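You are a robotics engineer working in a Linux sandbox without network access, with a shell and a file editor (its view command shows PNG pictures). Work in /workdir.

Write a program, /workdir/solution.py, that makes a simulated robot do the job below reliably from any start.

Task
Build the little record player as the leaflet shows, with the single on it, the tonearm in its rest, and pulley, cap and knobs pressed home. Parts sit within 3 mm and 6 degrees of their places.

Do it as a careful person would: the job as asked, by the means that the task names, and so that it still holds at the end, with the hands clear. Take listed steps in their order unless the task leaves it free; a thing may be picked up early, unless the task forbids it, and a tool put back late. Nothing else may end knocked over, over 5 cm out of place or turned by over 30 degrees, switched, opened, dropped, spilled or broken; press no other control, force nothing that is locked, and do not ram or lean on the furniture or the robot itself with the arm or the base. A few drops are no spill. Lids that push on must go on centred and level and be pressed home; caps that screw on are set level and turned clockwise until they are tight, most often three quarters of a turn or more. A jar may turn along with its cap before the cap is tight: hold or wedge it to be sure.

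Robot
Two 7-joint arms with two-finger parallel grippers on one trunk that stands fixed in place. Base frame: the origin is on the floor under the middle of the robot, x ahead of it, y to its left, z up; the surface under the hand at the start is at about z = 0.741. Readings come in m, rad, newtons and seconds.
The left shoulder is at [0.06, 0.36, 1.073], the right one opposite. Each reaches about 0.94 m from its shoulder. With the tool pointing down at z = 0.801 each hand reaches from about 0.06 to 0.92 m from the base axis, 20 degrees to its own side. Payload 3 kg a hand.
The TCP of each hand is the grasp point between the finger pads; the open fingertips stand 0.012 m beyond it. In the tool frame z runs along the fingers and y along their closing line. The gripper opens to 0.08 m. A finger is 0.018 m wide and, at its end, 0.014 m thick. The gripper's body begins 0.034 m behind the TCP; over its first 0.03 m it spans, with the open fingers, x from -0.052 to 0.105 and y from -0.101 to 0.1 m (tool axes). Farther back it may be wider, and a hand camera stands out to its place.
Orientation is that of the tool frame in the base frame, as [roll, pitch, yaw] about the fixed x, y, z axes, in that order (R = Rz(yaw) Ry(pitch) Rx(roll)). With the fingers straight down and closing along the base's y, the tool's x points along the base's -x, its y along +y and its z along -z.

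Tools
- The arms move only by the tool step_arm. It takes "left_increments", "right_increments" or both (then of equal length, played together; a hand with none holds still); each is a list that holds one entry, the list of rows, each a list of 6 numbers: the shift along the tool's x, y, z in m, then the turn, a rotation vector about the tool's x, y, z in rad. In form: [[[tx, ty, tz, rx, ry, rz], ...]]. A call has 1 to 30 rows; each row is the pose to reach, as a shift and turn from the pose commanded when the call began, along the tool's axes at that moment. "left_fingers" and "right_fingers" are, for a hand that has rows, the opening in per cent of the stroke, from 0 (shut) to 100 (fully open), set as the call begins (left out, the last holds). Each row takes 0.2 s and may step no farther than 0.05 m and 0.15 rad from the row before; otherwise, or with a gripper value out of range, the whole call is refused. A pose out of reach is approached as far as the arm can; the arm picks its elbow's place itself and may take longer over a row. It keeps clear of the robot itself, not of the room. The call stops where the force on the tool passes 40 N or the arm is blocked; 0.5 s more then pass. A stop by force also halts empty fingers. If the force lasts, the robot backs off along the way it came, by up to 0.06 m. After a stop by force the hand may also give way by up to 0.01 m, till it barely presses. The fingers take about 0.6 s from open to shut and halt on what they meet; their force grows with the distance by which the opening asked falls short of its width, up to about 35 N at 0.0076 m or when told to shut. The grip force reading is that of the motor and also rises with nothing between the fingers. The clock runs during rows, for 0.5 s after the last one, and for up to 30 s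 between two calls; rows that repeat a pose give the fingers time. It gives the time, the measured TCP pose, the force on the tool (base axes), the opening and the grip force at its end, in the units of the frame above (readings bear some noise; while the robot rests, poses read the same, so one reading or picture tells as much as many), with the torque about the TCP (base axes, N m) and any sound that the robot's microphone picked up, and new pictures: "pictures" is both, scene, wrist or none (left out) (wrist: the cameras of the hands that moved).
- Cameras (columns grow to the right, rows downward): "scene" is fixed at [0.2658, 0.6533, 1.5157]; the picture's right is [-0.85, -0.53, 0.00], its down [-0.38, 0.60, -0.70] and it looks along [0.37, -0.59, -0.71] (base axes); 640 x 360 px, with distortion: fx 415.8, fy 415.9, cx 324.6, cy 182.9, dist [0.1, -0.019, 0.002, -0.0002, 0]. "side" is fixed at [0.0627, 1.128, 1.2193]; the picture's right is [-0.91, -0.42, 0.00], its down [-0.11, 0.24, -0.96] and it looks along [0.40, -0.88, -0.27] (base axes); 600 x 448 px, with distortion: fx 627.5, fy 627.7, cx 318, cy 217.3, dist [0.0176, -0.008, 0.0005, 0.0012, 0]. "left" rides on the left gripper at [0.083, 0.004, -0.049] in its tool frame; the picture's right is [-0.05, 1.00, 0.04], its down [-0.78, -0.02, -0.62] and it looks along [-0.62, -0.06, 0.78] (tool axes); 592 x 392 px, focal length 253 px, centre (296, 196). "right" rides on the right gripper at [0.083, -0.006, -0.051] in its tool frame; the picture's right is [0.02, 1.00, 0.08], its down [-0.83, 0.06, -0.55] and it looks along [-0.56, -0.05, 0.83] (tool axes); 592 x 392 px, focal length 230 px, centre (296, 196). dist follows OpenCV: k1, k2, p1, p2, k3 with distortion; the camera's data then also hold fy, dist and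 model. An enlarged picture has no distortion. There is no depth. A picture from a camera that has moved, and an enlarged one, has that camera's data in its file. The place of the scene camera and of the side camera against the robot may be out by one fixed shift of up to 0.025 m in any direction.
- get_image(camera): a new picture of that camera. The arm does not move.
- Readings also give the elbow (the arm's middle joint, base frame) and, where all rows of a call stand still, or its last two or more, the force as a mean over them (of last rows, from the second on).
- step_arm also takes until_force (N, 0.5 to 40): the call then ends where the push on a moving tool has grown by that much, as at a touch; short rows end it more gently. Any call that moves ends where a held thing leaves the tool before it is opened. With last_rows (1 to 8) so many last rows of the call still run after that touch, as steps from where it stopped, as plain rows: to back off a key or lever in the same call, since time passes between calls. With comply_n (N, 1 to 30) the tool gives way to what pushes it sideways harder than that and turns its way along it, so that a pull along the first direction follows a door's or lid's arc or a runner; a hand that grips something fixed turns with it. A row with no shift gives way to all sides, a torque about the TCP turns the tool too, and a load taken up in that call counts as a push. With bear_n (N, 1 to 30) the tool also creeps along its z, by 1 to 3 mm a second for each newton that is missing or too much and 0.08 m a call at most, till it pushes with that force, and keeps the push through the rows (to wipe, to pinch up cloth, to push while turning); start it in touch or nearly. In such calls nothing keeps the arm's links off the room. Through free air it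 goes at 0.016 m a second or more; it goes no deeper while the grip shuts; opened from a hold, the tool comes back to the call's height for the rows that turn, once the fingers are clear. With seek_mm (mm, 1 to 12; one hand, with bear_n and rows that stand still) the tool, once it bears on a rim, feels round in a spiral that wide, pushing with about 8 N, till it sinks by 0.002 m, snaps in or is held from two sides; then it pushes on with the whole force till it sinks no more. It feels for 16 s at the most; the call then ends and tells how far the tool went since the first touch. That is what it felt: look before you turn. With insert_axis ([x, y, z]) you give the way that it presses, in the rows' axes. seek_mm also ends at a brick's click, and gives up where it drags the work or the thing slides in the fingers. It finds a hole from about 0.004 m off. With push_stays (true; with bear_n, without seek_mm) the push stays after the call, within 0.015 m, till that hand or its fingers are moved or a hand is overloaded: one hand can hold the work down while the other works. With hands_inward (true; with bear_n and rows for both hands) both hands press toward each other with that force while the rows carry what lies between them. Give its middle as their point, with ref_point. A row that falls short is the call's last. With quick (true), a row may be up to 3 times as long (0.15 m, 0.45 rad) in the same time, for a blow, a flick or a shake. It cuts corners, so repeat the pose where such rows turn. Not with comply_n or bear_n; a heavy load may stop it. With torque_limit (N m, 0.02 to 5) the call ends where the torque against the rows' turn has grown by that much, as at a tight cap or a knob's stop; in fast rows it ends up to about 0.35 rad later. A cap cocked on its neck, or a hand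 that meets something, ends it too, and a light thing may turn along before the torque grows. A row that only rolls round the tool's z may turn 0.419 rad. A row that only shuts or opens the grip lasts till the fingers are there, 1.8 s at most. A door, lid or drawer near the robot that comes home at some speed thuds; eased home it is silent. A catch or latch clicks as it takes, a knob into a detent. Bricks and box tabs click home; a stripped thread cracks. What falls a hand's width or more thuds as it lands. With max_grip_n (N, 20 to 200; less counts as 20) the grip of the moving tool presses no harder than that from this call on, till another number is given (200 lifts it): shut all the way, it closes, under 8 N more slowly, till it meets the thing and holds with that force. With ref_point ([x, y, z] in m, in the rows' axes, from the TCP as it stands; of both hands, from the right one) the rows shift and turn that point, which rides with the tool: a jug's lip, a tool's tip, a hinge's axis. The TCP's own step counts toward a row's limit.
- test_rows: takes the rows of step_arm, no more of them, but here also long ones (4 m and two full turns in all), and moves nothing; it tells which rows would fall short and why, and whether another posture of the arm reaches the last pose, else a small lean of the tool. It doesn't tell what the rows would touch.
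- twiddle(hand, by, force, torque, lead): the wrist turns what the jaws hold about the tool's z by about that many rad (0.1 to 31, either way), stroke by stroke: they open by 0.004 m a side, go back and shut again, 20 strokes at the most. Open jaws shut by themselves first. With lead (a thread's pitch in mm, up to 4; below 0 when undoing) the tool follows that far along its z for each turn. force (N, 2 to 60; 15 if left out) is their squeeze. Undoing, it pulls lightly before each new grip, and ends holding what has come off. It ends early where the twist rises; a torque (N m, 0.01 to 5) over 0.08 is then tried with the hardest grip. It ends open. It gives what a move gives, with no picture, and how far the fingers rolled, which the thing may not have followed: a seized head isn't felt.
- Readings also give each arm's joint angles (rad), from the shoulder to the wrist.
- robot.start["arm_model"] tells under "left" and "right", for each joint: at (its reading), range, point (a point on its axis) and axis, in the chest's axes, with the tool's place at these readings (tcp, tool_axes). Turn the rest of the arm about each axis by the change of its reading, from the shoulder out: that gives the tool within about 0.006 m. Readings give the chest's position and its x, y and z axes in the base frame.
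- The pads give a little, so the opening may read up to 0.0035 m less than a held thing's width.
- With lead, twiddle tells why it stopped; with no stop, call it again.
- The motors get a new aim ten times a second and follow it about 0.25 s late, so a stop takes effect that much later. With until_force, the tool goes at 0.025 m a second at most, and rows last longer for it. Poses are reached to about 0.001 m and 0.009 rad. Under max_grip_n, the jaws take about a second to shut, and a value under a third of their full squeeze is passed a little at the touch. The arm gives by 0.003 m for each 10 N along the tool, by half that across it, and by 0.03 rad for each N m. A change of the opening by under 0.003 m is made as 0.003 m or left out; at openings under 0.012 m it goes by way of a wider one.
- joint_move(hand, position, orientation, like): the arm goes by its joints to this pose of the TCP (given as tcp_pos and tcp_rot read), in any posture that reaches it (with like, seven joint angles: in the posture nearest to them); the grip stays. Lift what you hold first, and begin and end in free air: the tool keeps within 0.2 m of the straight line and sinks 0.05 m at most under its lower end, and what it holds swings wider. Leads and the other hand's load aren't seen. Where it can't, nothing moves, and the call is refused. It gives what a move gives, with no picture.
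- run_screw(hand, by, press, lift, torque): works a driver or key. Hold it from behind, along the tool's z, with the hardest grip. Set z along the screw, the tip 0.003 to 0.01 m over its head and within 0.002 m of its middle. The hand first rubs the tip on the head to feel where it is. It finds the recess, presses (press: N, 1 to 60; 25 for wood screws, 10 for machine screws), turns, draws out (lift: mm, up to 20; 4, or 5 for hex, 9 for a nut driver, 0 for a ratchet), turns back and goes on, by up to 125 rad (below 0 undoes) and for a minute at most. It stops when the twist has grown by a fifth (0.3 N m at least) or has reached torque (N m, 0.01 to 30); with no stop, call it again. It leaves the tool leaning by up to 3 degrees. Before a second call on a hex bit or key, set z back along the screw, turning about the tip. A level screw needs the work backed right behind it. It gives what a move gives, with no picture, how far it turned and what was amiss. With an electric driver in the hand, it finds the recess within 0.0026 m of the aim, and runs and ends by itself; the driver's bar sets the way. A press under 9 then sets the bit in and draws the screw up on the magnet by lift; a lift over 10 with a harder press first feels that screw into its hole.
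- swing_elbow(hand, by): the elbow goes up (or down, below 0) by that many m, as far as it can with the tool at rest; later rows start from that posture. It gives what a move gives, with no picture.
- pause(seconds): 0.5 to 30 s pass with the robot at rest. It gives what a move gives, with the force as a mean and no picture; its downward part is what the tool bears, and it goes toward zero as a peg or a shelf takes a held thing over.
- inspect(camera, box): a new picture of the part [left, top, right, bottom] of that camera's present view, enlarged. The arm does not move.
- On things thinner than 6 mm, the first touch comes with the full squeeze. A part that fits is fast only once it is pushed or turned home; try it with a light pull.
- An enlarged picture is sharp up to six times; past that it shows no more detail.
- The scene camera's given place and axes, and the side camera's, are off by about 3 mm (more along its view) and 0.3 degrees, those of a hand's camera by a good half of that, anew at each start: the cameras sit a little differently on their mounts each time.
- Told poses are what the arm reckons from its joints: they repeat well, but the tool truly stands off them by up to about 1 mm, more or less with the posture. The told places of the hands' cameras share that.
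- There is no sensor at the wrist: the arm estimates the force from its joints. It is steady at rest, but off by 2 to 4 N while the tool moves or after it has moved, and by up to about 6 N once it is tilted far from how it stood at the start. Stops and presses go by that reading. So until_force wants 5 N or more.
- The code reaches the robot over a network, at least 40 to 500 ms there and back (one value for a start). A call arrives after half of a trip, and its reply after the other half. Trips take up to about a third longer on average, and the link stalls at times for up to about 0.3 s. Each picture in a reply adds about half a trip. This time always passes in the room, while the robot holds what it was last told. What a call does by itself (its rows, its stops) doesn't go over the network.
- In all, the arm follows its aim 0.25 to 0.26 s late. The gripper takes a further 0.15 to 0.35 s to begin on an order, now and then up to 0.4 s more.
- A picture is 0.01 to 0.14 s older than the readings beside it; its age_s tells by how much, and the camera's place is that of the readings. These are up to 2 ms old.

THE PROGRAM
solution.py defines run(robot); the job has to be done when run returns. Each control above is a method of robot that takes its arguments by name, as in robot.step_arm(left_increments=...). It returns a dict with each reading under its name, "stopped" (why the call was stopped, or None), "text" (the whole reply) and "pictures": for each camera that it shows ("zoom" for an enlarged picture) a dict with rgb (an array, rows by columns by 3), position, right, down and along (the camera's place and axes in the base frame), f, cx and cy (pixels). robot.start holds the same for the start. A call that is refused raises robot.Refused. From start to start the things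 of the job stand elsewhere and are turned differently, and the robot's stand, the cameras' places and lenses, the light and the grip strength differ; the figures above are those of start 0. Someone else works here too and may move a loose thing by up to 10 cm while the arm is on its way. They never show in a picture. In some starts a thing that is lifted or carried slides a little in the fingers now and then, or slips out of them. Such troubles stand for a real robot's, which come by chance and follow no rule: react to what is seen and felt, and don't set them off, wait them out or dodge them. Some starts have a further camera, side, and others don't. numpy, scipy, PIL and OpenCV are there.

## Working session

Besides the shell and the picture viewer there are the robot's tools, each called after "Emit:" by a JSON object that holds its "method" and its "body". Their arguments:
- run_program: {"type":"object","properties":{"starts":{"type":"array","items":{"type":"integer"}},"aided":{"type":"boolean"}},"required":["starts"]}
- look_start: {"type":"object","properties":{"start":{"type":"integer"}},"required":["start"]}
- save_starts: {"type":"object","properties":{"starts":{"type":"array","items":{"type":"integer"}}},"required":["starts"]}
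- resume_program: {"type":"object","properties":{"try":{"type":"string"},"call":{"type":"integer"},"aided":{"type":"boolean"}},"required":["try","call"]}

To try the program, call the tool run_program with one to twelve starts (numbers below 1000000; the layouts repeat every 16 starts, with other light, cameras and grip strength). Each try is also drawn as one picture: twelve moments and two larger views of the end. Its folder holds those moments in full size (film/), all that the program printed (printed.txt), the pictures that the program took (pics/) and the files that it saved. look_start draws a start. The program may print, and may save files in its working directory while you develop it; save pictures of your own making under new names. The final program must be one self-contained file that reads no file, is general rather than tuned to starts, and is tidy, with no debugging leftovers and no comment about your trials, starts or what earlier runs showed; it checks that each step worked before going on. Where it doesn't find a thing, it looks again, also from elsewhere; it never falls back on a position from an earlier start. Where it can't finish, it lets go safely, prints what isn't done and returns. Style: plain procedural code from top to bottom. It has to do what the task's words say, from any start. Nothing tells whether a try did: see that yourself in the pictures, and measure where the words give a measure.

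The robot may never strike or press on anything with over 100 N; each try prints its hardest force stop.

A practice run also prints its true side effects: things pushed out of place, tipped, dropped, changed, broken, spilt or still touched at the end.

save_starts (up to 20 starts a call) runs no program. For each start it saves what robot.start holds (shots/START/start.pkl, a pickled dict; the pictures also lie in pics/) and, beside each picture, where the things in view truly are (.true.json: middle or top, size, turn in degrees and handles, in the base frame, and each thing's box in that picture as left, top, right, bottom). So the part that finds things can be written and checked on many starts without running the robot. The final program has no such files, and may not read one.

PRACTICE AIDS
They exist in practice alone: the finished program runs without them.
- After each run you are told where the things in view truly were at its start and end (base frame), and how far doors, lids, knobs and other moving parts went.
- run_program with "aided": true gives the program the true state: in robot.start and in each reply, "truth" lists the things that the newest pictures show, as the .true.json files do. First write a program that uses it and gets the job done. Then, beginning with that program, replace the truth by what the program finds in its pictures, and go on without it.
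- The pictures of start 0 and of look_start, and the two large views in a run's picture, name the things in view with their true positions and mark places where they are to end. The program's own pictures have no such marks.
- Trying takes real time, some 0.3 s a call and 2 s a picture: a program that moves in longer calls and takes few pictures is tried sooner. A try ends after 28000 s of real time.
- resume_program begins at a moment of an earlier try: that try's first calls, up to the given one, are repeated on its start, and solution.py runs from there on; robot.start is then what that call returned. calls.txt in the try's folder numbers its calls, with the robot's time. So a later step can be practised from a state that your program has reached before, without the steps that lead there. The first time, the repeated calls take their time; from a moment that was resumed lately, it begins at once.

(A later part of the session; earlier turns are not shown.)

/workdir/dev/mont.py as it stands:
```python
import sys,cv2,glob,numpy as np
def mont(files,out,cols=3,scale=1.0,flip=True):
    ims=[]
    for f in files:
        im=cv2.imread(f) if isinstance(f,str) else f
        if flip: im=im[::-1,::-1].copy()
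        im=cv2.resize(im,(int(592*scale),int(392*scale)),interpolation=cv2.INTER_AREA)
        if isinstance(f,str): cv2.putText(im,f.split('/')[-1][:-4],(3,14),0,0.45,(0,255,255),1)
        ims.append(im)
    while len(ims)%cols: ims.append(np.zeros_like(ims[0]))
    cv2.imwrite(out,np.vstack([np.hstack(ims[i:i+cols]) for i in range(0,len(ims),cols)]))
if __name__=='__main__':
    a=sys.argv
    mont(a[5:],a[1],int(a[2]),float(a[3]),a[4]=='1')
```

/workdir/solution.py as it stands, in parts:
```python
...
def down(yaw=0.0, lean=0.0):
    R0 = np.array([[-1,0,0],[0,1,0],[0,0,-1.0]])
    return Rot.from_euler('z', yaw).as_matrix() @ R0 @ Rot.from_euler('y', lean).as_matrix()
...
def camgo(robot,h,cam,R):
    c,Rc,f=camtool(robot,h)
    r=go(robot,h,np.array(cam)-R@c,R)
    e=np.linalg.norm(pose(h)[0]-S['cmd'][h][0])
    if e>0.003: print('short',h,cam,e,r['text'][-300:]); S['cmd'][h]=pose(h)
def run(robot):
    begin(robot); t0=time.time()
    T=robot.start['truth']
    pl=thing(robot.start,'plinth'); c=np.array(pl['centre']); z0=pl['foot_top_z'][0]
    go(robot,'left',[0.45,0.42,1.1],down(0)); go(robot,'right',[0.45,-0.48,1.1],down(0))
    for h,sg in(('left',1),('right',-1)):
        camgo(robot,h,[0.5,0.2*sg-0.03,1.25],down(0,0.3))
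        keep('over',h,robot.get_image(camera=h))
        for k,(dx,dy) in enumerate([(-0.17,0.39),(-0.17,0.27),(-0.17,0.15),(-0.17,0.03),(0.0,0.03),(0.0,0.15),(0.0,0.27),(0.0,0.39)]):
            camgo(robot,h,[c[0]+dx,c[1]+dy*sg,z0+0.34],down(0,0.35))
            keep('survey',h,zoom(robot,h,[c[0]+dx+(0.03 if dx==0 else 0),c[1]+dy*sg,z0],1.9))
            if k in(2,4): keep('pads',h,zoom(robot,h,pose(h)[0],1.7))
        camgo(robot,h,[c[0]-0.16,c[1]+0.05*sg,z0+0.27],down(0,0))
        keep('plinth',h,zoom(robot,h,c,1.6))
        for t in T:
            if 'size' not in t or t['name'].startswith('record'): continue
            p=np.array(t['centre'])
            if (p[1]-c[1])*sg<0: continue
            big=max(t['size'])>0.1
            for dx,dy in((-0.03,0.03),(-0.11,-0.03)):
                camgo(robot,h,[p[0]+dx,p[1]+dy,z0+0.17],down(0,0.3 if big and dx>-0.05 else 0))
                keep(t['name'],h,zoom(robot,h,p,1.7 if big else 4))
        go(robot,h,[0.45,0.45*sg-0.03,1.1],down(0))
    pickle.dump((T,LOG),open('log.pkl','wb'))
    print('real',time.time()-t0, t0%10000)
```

Emit:
{"method": "run_program", "body": {"starts": [98,99,106], "aided": true}}

```text
start 98: the program ran to its end; ended at 105 s after 100 calls; force stops 0; side effects: none; picture: runs/006_start98/film.png
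truly, at the start (base frame, m): record player plinth middle [0.684, 0.013, 0.794], turned -93.0 degrees; idler wheel middle [0.524, 0.276, 0.753], turned -35.0 degrees; white bearing ring middle [0.47, 0.184, 0.75], turned -127.0 degrees; spoked platter middle [0.672, 0.308, 0.756], turned -129.0 degrees; yellow single adaptor middle [0.503, 0.18, 0.755], turned 68.0 degrees; vinyl single middle [0.73, -0.241, 0.782], turned -51.0 degrees; arm pillar middle [0.483, -0.093, 0.753], turned -164.0 degrees; red arm rest middle [0.494, -0.132, 0.758], turned -177.0 degrees; tonearm middle [0.53, 0.025, 0.771], turned -173.0 degrees; brass counterweight middle [0.804, -0.132, 0.755], turned 80.0 degrees; motor pulley middle [0.612, 0.192, 0.755], turned 22.0 degrees; steel pivot cap middle [0.747, -0.335, 0.756], turned 128.0 degrees; cream knob middle [0.529, -0.21, 0.756], turned -38.0 degrees; cream knob middle [0.554, -0.175, 0.756], turned 46.0 degrees; record player leaflet middle [0.94, 0.119, 0.872], turned -84.0 degrees
truly, at the end (base frame, m): record player plinth middle [0.684, 0.013, 0.794], turned -93.0 degrees; idler wheel middle [0.524, 0.276, 0.753], turned -35.0 degrees; white bearing ring middle [0.47, 0.184, 0.75], turned -127.0 degrees; spoked platter middle [0.672, 0.308, 0.756], turned -129.0 degrees; yellow single adaptor middle [0.503, 0.18, 0.755], turned 68.0 degrees; vinyl single middle [0.73, -0.241, 0.782], turned -51.0 degrees; arm pillar middle [0.483, -0.093, 0.753], turned -164.0 degrees; red arm rest middle [0.494, -0.132, 0.758], turned -177.0 degrees; tonearm middle [0.53, 0.025, 0.771], turned -173.0 degrees; brass counterweight middle [0.804, -0.132, 0.755], turned 80.0 degrees; motor pulley middle [0.612, 0.192, 0.755], turned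 22.0 degrees; steel pivot cap middle [0.747, -0.335, 0.756], turned 128.0 degrees; cream knob middle [0.529, -0.21, 0.756], turned -38.0 degrees; cream knob middle [0.554, -0.175, 0.756], turned 46.0 degrees
short left [np.float64(0.684), np.float64(0.043), 1.089] 0.043270061218375136 finger_force: 0.1
right_joint angles: [-0.058, -0.463, -0.218, 2.454, -0.106, 1.141, -0.208]
right_elbow: [-0.0099, -0.3738, 1.3919]
left joints allow a turn about the tool's z of: [4.189, -1.571]
chest position: [-0.0, -0.0001, 1.0728]
chest axes: [[1.0, 0.0, 0.0], [0.0, 1.0, 0.0], [0.0, 0.0, 1.0]]
short left [np.float64(0.684), np.float64(0.163), 1.089] 0.0033242578423314934 _force: 0.0
right_joint angles: [-0.058, -0.461, -0.218, 2.454, -0.106, 1.141, -0.208]
right_elbow: [-0.009, -0.3739, 1.392]
left joints allow a turn about the tool's z of: [0.0, 0.0]
chest position: [-0.0, 0.0001, 1.0728]
chest axes: [[1.0, 0.0001, 0.0], [-0.0001, 1.0, -0.0002], [0.0, 0.0002, 1.0]]
short left [np.float64(0.684), np.float64(0.28300000000000003), 1.089] 0.003296613389685759 ght_joint angles: [-0.058, -0.461, -0.218, 2.454, -0.105, 1.141, -0.208]
right_elbow: [-0.009, -0.3739, 1.392]
left joints allow a turn about the tool's z of: [3.84, -2.094]
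chest position: [0.0001, -0.0004, 1.0728]
chest axes: [[1.0, 0.0001, -0.0001], [-0.0001, 1.0, 0.0003], [0.0001, -0.0003, 1.0]]
short right [np.float64(0.684), np.float64(-0.017), 1.089] 0.04757868081969098 ght hand out of reach, approached as far as the arm can: row 4 (row 4: the arm is stretched; short by 0.014 m and 0.0 rad)
right joints allow a turn about the tool's z of: [1.571, -4.189]
chest position: [0.0001, -0.0001, 1.0728]
chest axes: [[1.0, 0.0, -0.0001], [0.0, 1.0, 0.0], [0.0001, 0.0, 1.0]]
short right [np.float64(0.684), np.float64(-0.13699999999999998), 1.089] 0.0034830590523428785 nger_force: 0.0
right_joint angles: [0.225, 1.107, 0.187, 0.45, -0.058, 1.923, 0.326]
right_elbow: [0.3669, -0.274, 1.142]
right joints allow a turn about the tool's z of: [0.0, 0.0]
chest position: [-0.0, -0.0001, 1.0728]
chest axes: [[1.0, -0.0001, 0.0], [0.0001, 1.0, -0.0001], [0.0, 0.0001, 1.0]]
short right [np.float64(0.774), np.float64(-0.10200000000000001), 0.919] 0.03330384621096762 082]
right hand out of reach, approached as far as the arm can: row 10 (row 10: the arm is stretched; short by 0.035 m and 0.0 rad)
right joints allow a turn about the tool's z of: [1.745, -4.014]
chest position: [-0.0, -0.0001, 1.0728]
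chest axes: [[1.0, 0.0, 0.0], [0.0, 1.0, 0.0], [0.0, 0.0, 1.0]]
real 87.15223622322083 8771.070464849472

start 99: the program ran to its end; ended at 98 s after 100 calls; force stops 0; side effects: wj amp nut1 tipped; picture: runs/006_start99/film.png
truly, at the start (base frame, m): record player plinth middle [0.641, 0.001, 0.802], turned -105.0 degrees; idler wheel middle [0.546, 0.286, 0.758], turned -37.0 degrees; white bearing ring middle [0.722, 0.35, 0.757], turned -9.0 degrees; spoked platter middle [0.717, 0.235, 0.761], turned -87.0 degrees; yellow single adaptor middle [0.536, 0.206, 0.76], turned -128.0 degrees; vinyl single middle [0.637, -0.296, 0.789], turned 102.0 degrees; arm pillar middle [0.595, -0.441, 0.754], turned 172.0 degrees; red arm rest middle [0.456, -0.102, 0.773], turned 109.0 degrees; tonearm middle [0.495, 0.026, 0.777], turned 174.0 degrees; brass counterweight middle [0.443, -0.285, 0.76], turned -72.0 degrees; motor pulley middle [0.585, 0.348, 0.76], turned -152.0 degrees; steel pivot cap middle [0.507, -0.208, 0.761], turned 178.0 degrees; cream knob middle [0.516, -0.167, 0.761], turned 145.0 degrees; cream knob middle [0.43, -0.322, 0.761], turned 136.0 degrees; record player project board middle [0.614, -0.007, 0.769], turned -96.0 degrees
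truly, at the end (base frame, m): record player plinth middle [0.641, 0.001, 0.802], turned -105.0 degrees; idler wheel middle [0.546, 0.286, 0.758], turned -37.0 degrees; white bearing ring middle [0.722, 0.35, 0.757], turned -9.0 degrees; spoked platter middle [0.717, 0.235, 0.761], turned -87.0 degrees; yellow single adaptor middle [0.536, 0.206, 0.76], turned -128.0 degrees; vinyl single middle [0.637, -0.296, 0.789], turned 102.0 degrees; arm pillar middle [0.595, -0.441, 0.754], turned 172.0 degrees; red arm rest middle [0.456, -0.102, 0.773], turned 109.0 degrees; tonearm middle [0.495, 0.026, 0.777], turned 174.0 degrees; brass counterweight middle [0.443, -0.285, 0.76], turned -72.0 degrees; motor pulley middle [0.585, 0.348, 0.76], turned -152.0 degrees; steel pivot cap middle [0.507, -0.208, 0.761], turned 178.0 degrees; cream knob middle [0.516, -0.167, 0.761], turned 145.0 degrees; cream knob middle [0.43, -0.322, 0.761], turned 136.0 degrees
short left [np.float64(0.641), np.float64(0.031), 1.094] 0.005228506208970104 _force: 0.0
right_joint angles: [-0.134, -0.456, -0.15, 2.452, -0.072, 1.145, -0.239]
right_elbow: [-0.007, -0.363, 1.3932]
left joints allow a turn about the tool's z of: [4.189, -1.571]
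chest position: [-0.0002, 0.0002, 1.0729]
chest axes: [[1.0, 0.0, 0.0001], [0.0, 1.0, 0.0], [-0.0001, 0.0, 1.0]]
short right [np.float64(0.641), np.float64(-0.028999999999999998), 1.094] 0.0042704587299380444 d out of reach, approached as far as the arm can: row 5 (row 5: the arm is stretched; short by 0.005 m and 0.0 rad)
right joints allow a turn about the tool's z of: [1.571, -4.189]
chest position: [-0.0002, 0.0003, 1.0729]
chest axes: [[1.0, 0.0, 0.0001], [0.0, 1.0, -0.0001], [-0.0001, 0.0001, 1.0]]
real 376.0611152648926 8780.874673604965

start 106: the program ran to its end; ended at 119 s after 100 calls; force stops 0; side effects: none; picture: runs/006_start106/film.png
truly, at the start (base frame, m): record player plinth middle [0.538, -0.177, 0.796], turned -108.0 degrees; idler wheel middle [0.387, 0.218, 0.753], turned 64.0 degrees; white bearing ring middle [0.406, 0.071, 0.753], turned 14.0 degrees; spoked platter middle [0.539, 0.101, 0.757], turned 90.0 degrees; yellow single adaptor middle [0.429, 0.012, 0.756], turned 95.0 degrees; vinyl single middle [0.536, -0.434, 0.783], turned -94.0 degrees; arm pillar middle [0.376, -0.519, 0.764], turned -162.0 degrees; red arm rest middle [0.317, -0.334, 0.759], turned -134.0 degrees; tonearm middle [0.394, -0.128, 0.772], turned 174.0 degrees; brass counterweight middle [0.416, -0.565, 0.747], turned 22.0 degrees; motor pulley middle [0.44, 0.218, 0.756], turned 30.0 degrees; steel pivot cap middle [0.622, -0.405, 0.757], turned -57.0 degrees; cream knob middle [0.44, -0.436, 0.757], turned 114.0 degrees; cream knob middle [0.472, -0.551, 0.752], turned -44.0 degrees; record player project board middle [0.509, -0.159, 0.764], turned -96.0 degrees; record player leaflet middle [0.9, -0.135, 0.865], turned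 -97.0 degrees
truly, at the end (base frame, m): record player plinth middle [0.538, -0.177, 0.796], turned -108.0 degrees; idler wheel middle [0.387, 0.218, 0.753], turned 64.0 degrees; white bearing ring middle [0.406, 0.071, 0.753], turned 14.0 degrees; spoked platter middle [0.539, 0.101, 0.757], turned 90.0 degrees; yellow single adaptor middle [0.429, 0.012, 0.756], turned 95.0 degrees; vinyl single middle [0.536, -0.434, 0.783], turned -94.0 degrees; arm pillar middle [0.376, -0.519, 0.764], turned -162.0 degrees; red arm rest middle [0.317, -0.334, 0.759], turned -134.0 degrees; tonearm middle [0.394, -0.128, 0.772], turned 174.0 degrees; brass counterweight middle [0.416, -0.565, 0.747], turned 22.0 degrees; motor pulley middle [0.44, 0.218, 0.756], turned 30.0 degrees; steel pivot cap middle [0.622, -0.405, 0.757], turned -57.0 degrees; cream knob middle [0.44, -0.436, 0.757], turned 114.0 degrees; cream knob middle [0.472, -0.551, 0.752], turned -44.0 degrees; purple band t-shirt middle [0.751, 0.415, 0.784], its own corners (two of the hem, then the upper outer ends) [[0.621, 0.428, 0.745], [0.761, 0.439, 0.742], [0.637, 0.303, 0.741], [0.678, 0.487, 0.741]], the middle of its top edge [0.876, 0.374, 0.745], 13% lying open
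short left [np.float64(0.538), np.float64(-0.147), 1.09] 0.008054881257789316 ger_force: 0.1
right_joint angles: [-0.433, -0.454, 0.122, 2.454, 0.059, 1.14, -0.347]
right_elbow: [0.0049, -0.324, 1.393]
left joints allow a turn about the tool's z of: [4.363, -1.396]
chest position: [-0.0001, 0.0001, 1.0729]
chest axes: [[1.0, 0.0, 0.0001], [0.0, 1.0, 0.0], [-0.0001, 0.0, 1.0]]
short right [np.float64(0.20700000000000002), np.float64(-0.364), 0.92] 0.039049478396584444 ach, approached as far as the arm can: row 2 (row 2: joint 4 at its end (1 is at the shoulder); short by 0.006 m and 0.0 rad)
right joints allow a turn about the tool's z of: [2.793, -2.793]
chest position: [-0.0, 0.0001, 1.0729]
chest axes: [[1.0, 0.0, 0.0001], [0.0, 1.0, 0.0], [-0.0001, 0.0, 1.0]]
real 90.3721764087677 8791.65458893776
```

```bash
df -h /workdir | tail -1; du -sh /workdir/runs/*
```

```text
/dev/vda        252G  1.7G   80G   3% /
12M	/workdir/runs/002_start0
12M	/workdir/runs/003_start0
39M	/workdir/runs/005_start0
55M	/workdir/runs/006_start106
56M	/workdir/runs/006_start98
57M	/workdir/runs/006_start99
```

View /workdir/runs/006_start99/film.png

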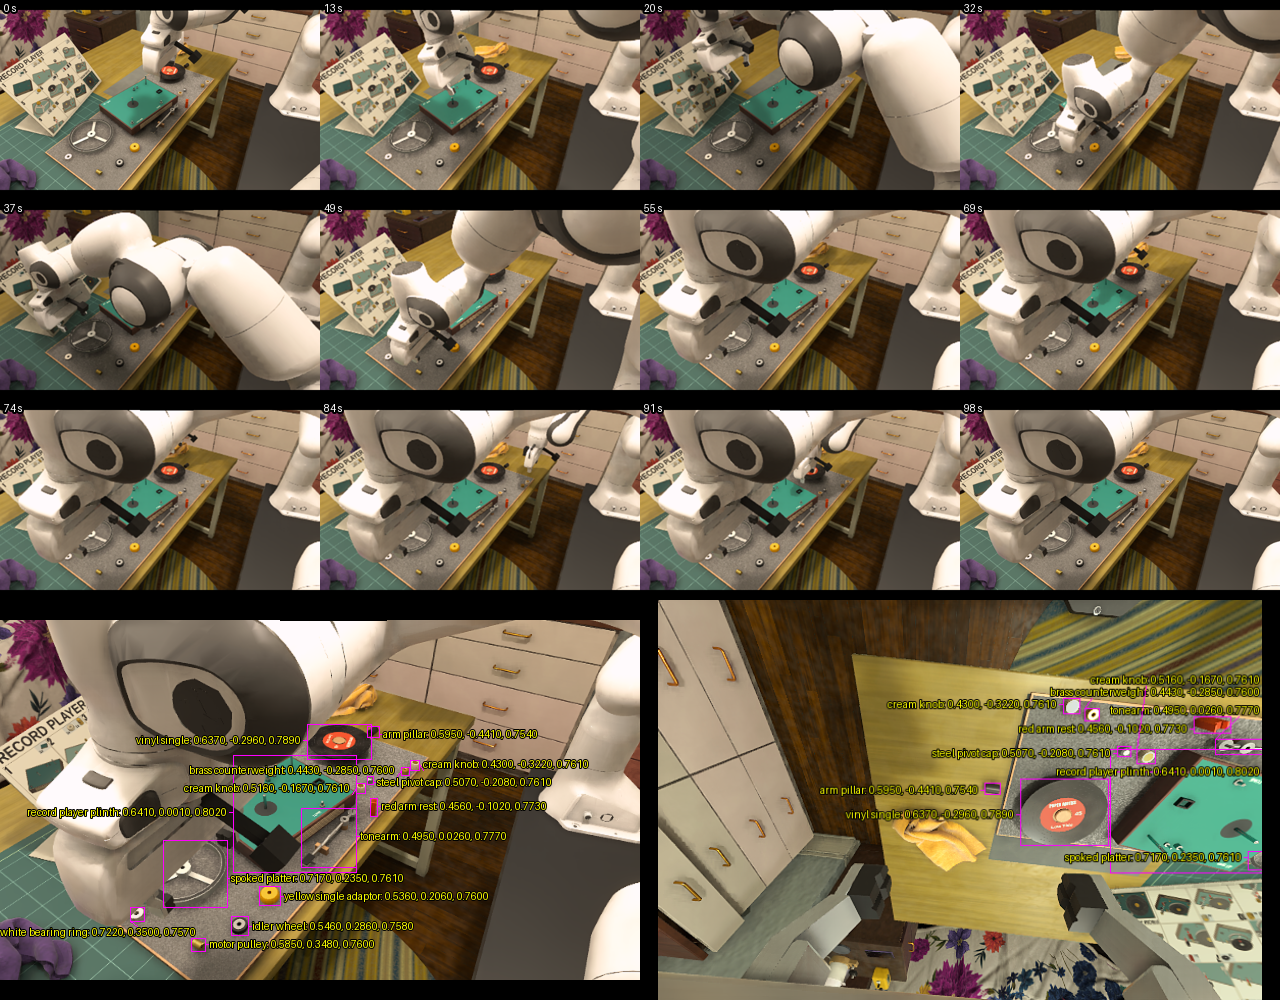

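```bash
cd /workdir && python3 -c "
import pickle,sys
sys.path.insert(0,'dev')
from mont import mont
T,L=pickle.load(open('runs/006_start106/log.pkl','rb'))
mont([l[3]['rgb'][...,::-1] for l in L if l[0] in('over','survey','pads','plinth') and l[1]=='right'],'view/m.png',4,0.75)
"
```

```text
(no output)
```

View /workdir/view/m.png

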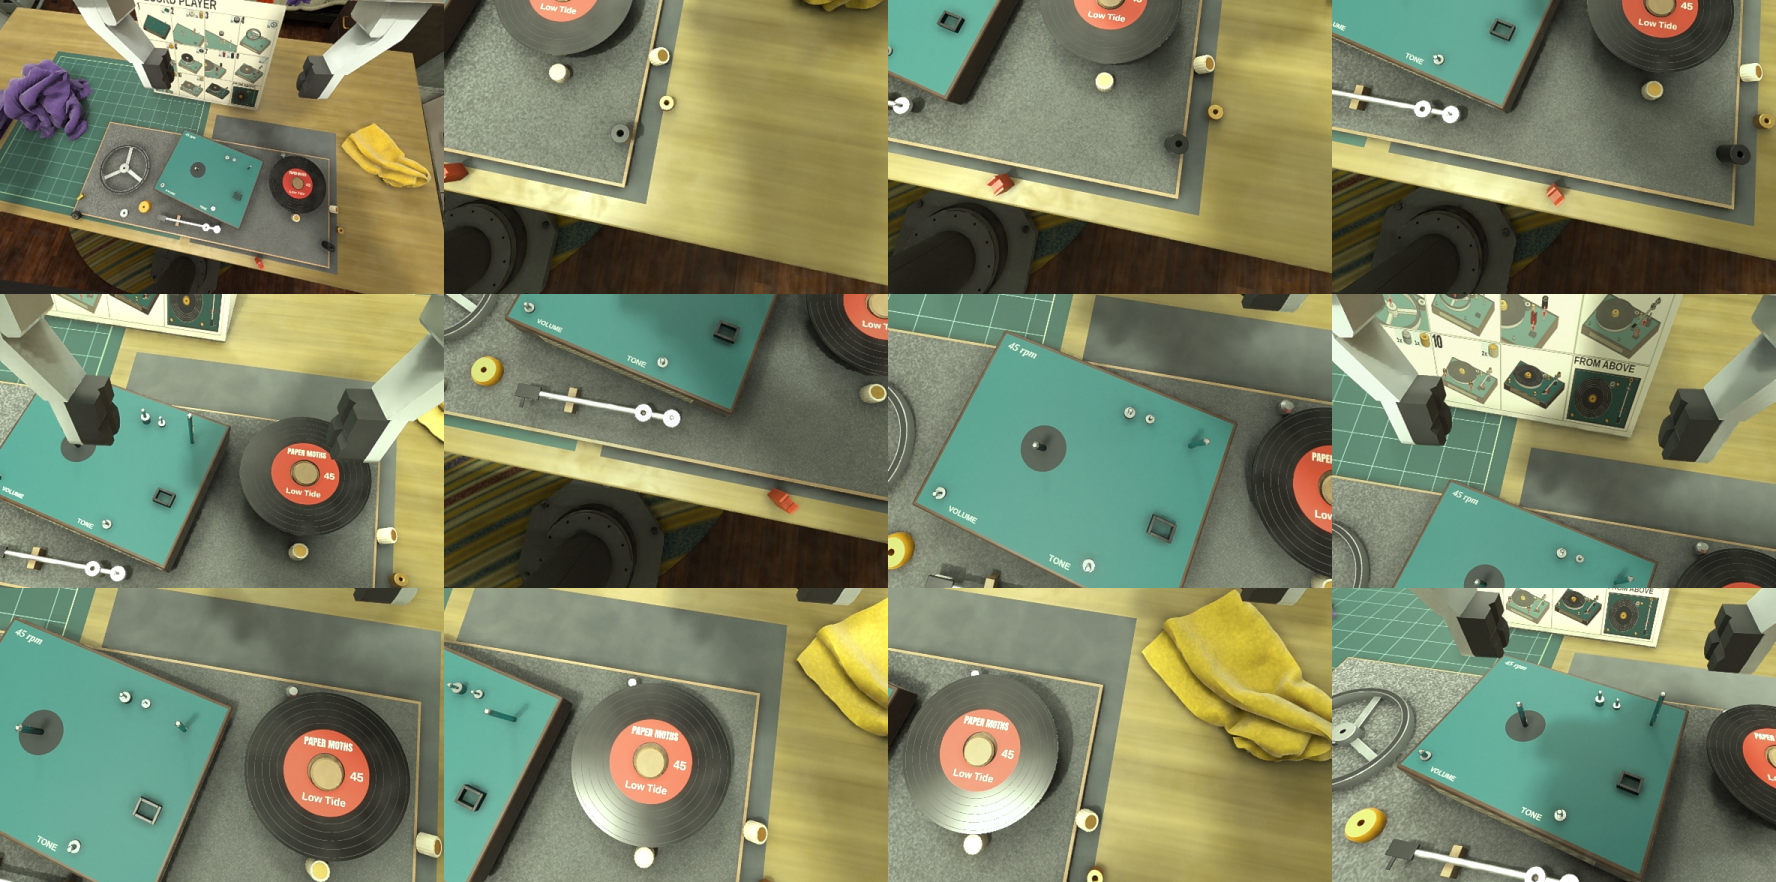

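```bash
cd /workdir && python3 - <<'EOF'
s=open('solution.py').read()
s=s.replace("print('short',h,cam,e,r['text'][-300:]); ","")
s=s.replace("camgo(robot,h,[c[0]+dx,c[1]+dy*sg,z0+0.34],down(0,0.35))","camgo(robot,h,[c[0]+dx,c[1]+dy*sg,z0+0.34],down(0,0.35 if np.hypot(c[0]+dx-0.06,c[1]+dy*sg-0.36*sg)<0.6 else 0.15))")
s=s.replace("[p[0]+dx,p[1]+dy,z0+0.17]","[np.clip(p[0]+dx,0.26 if dx<-0.05 else 0.31,0.69 if dx>-0.05 else 0.64),p[1]+dy,z0+0.17]")
s=s.replace("0.3 if big and dx>-0.05 else 0","0.3 if big and dx>-0.05 and p[0]<0.68 else 0")
open('solution.py','w').write(s)
EOF
```

```text
(no output)
```

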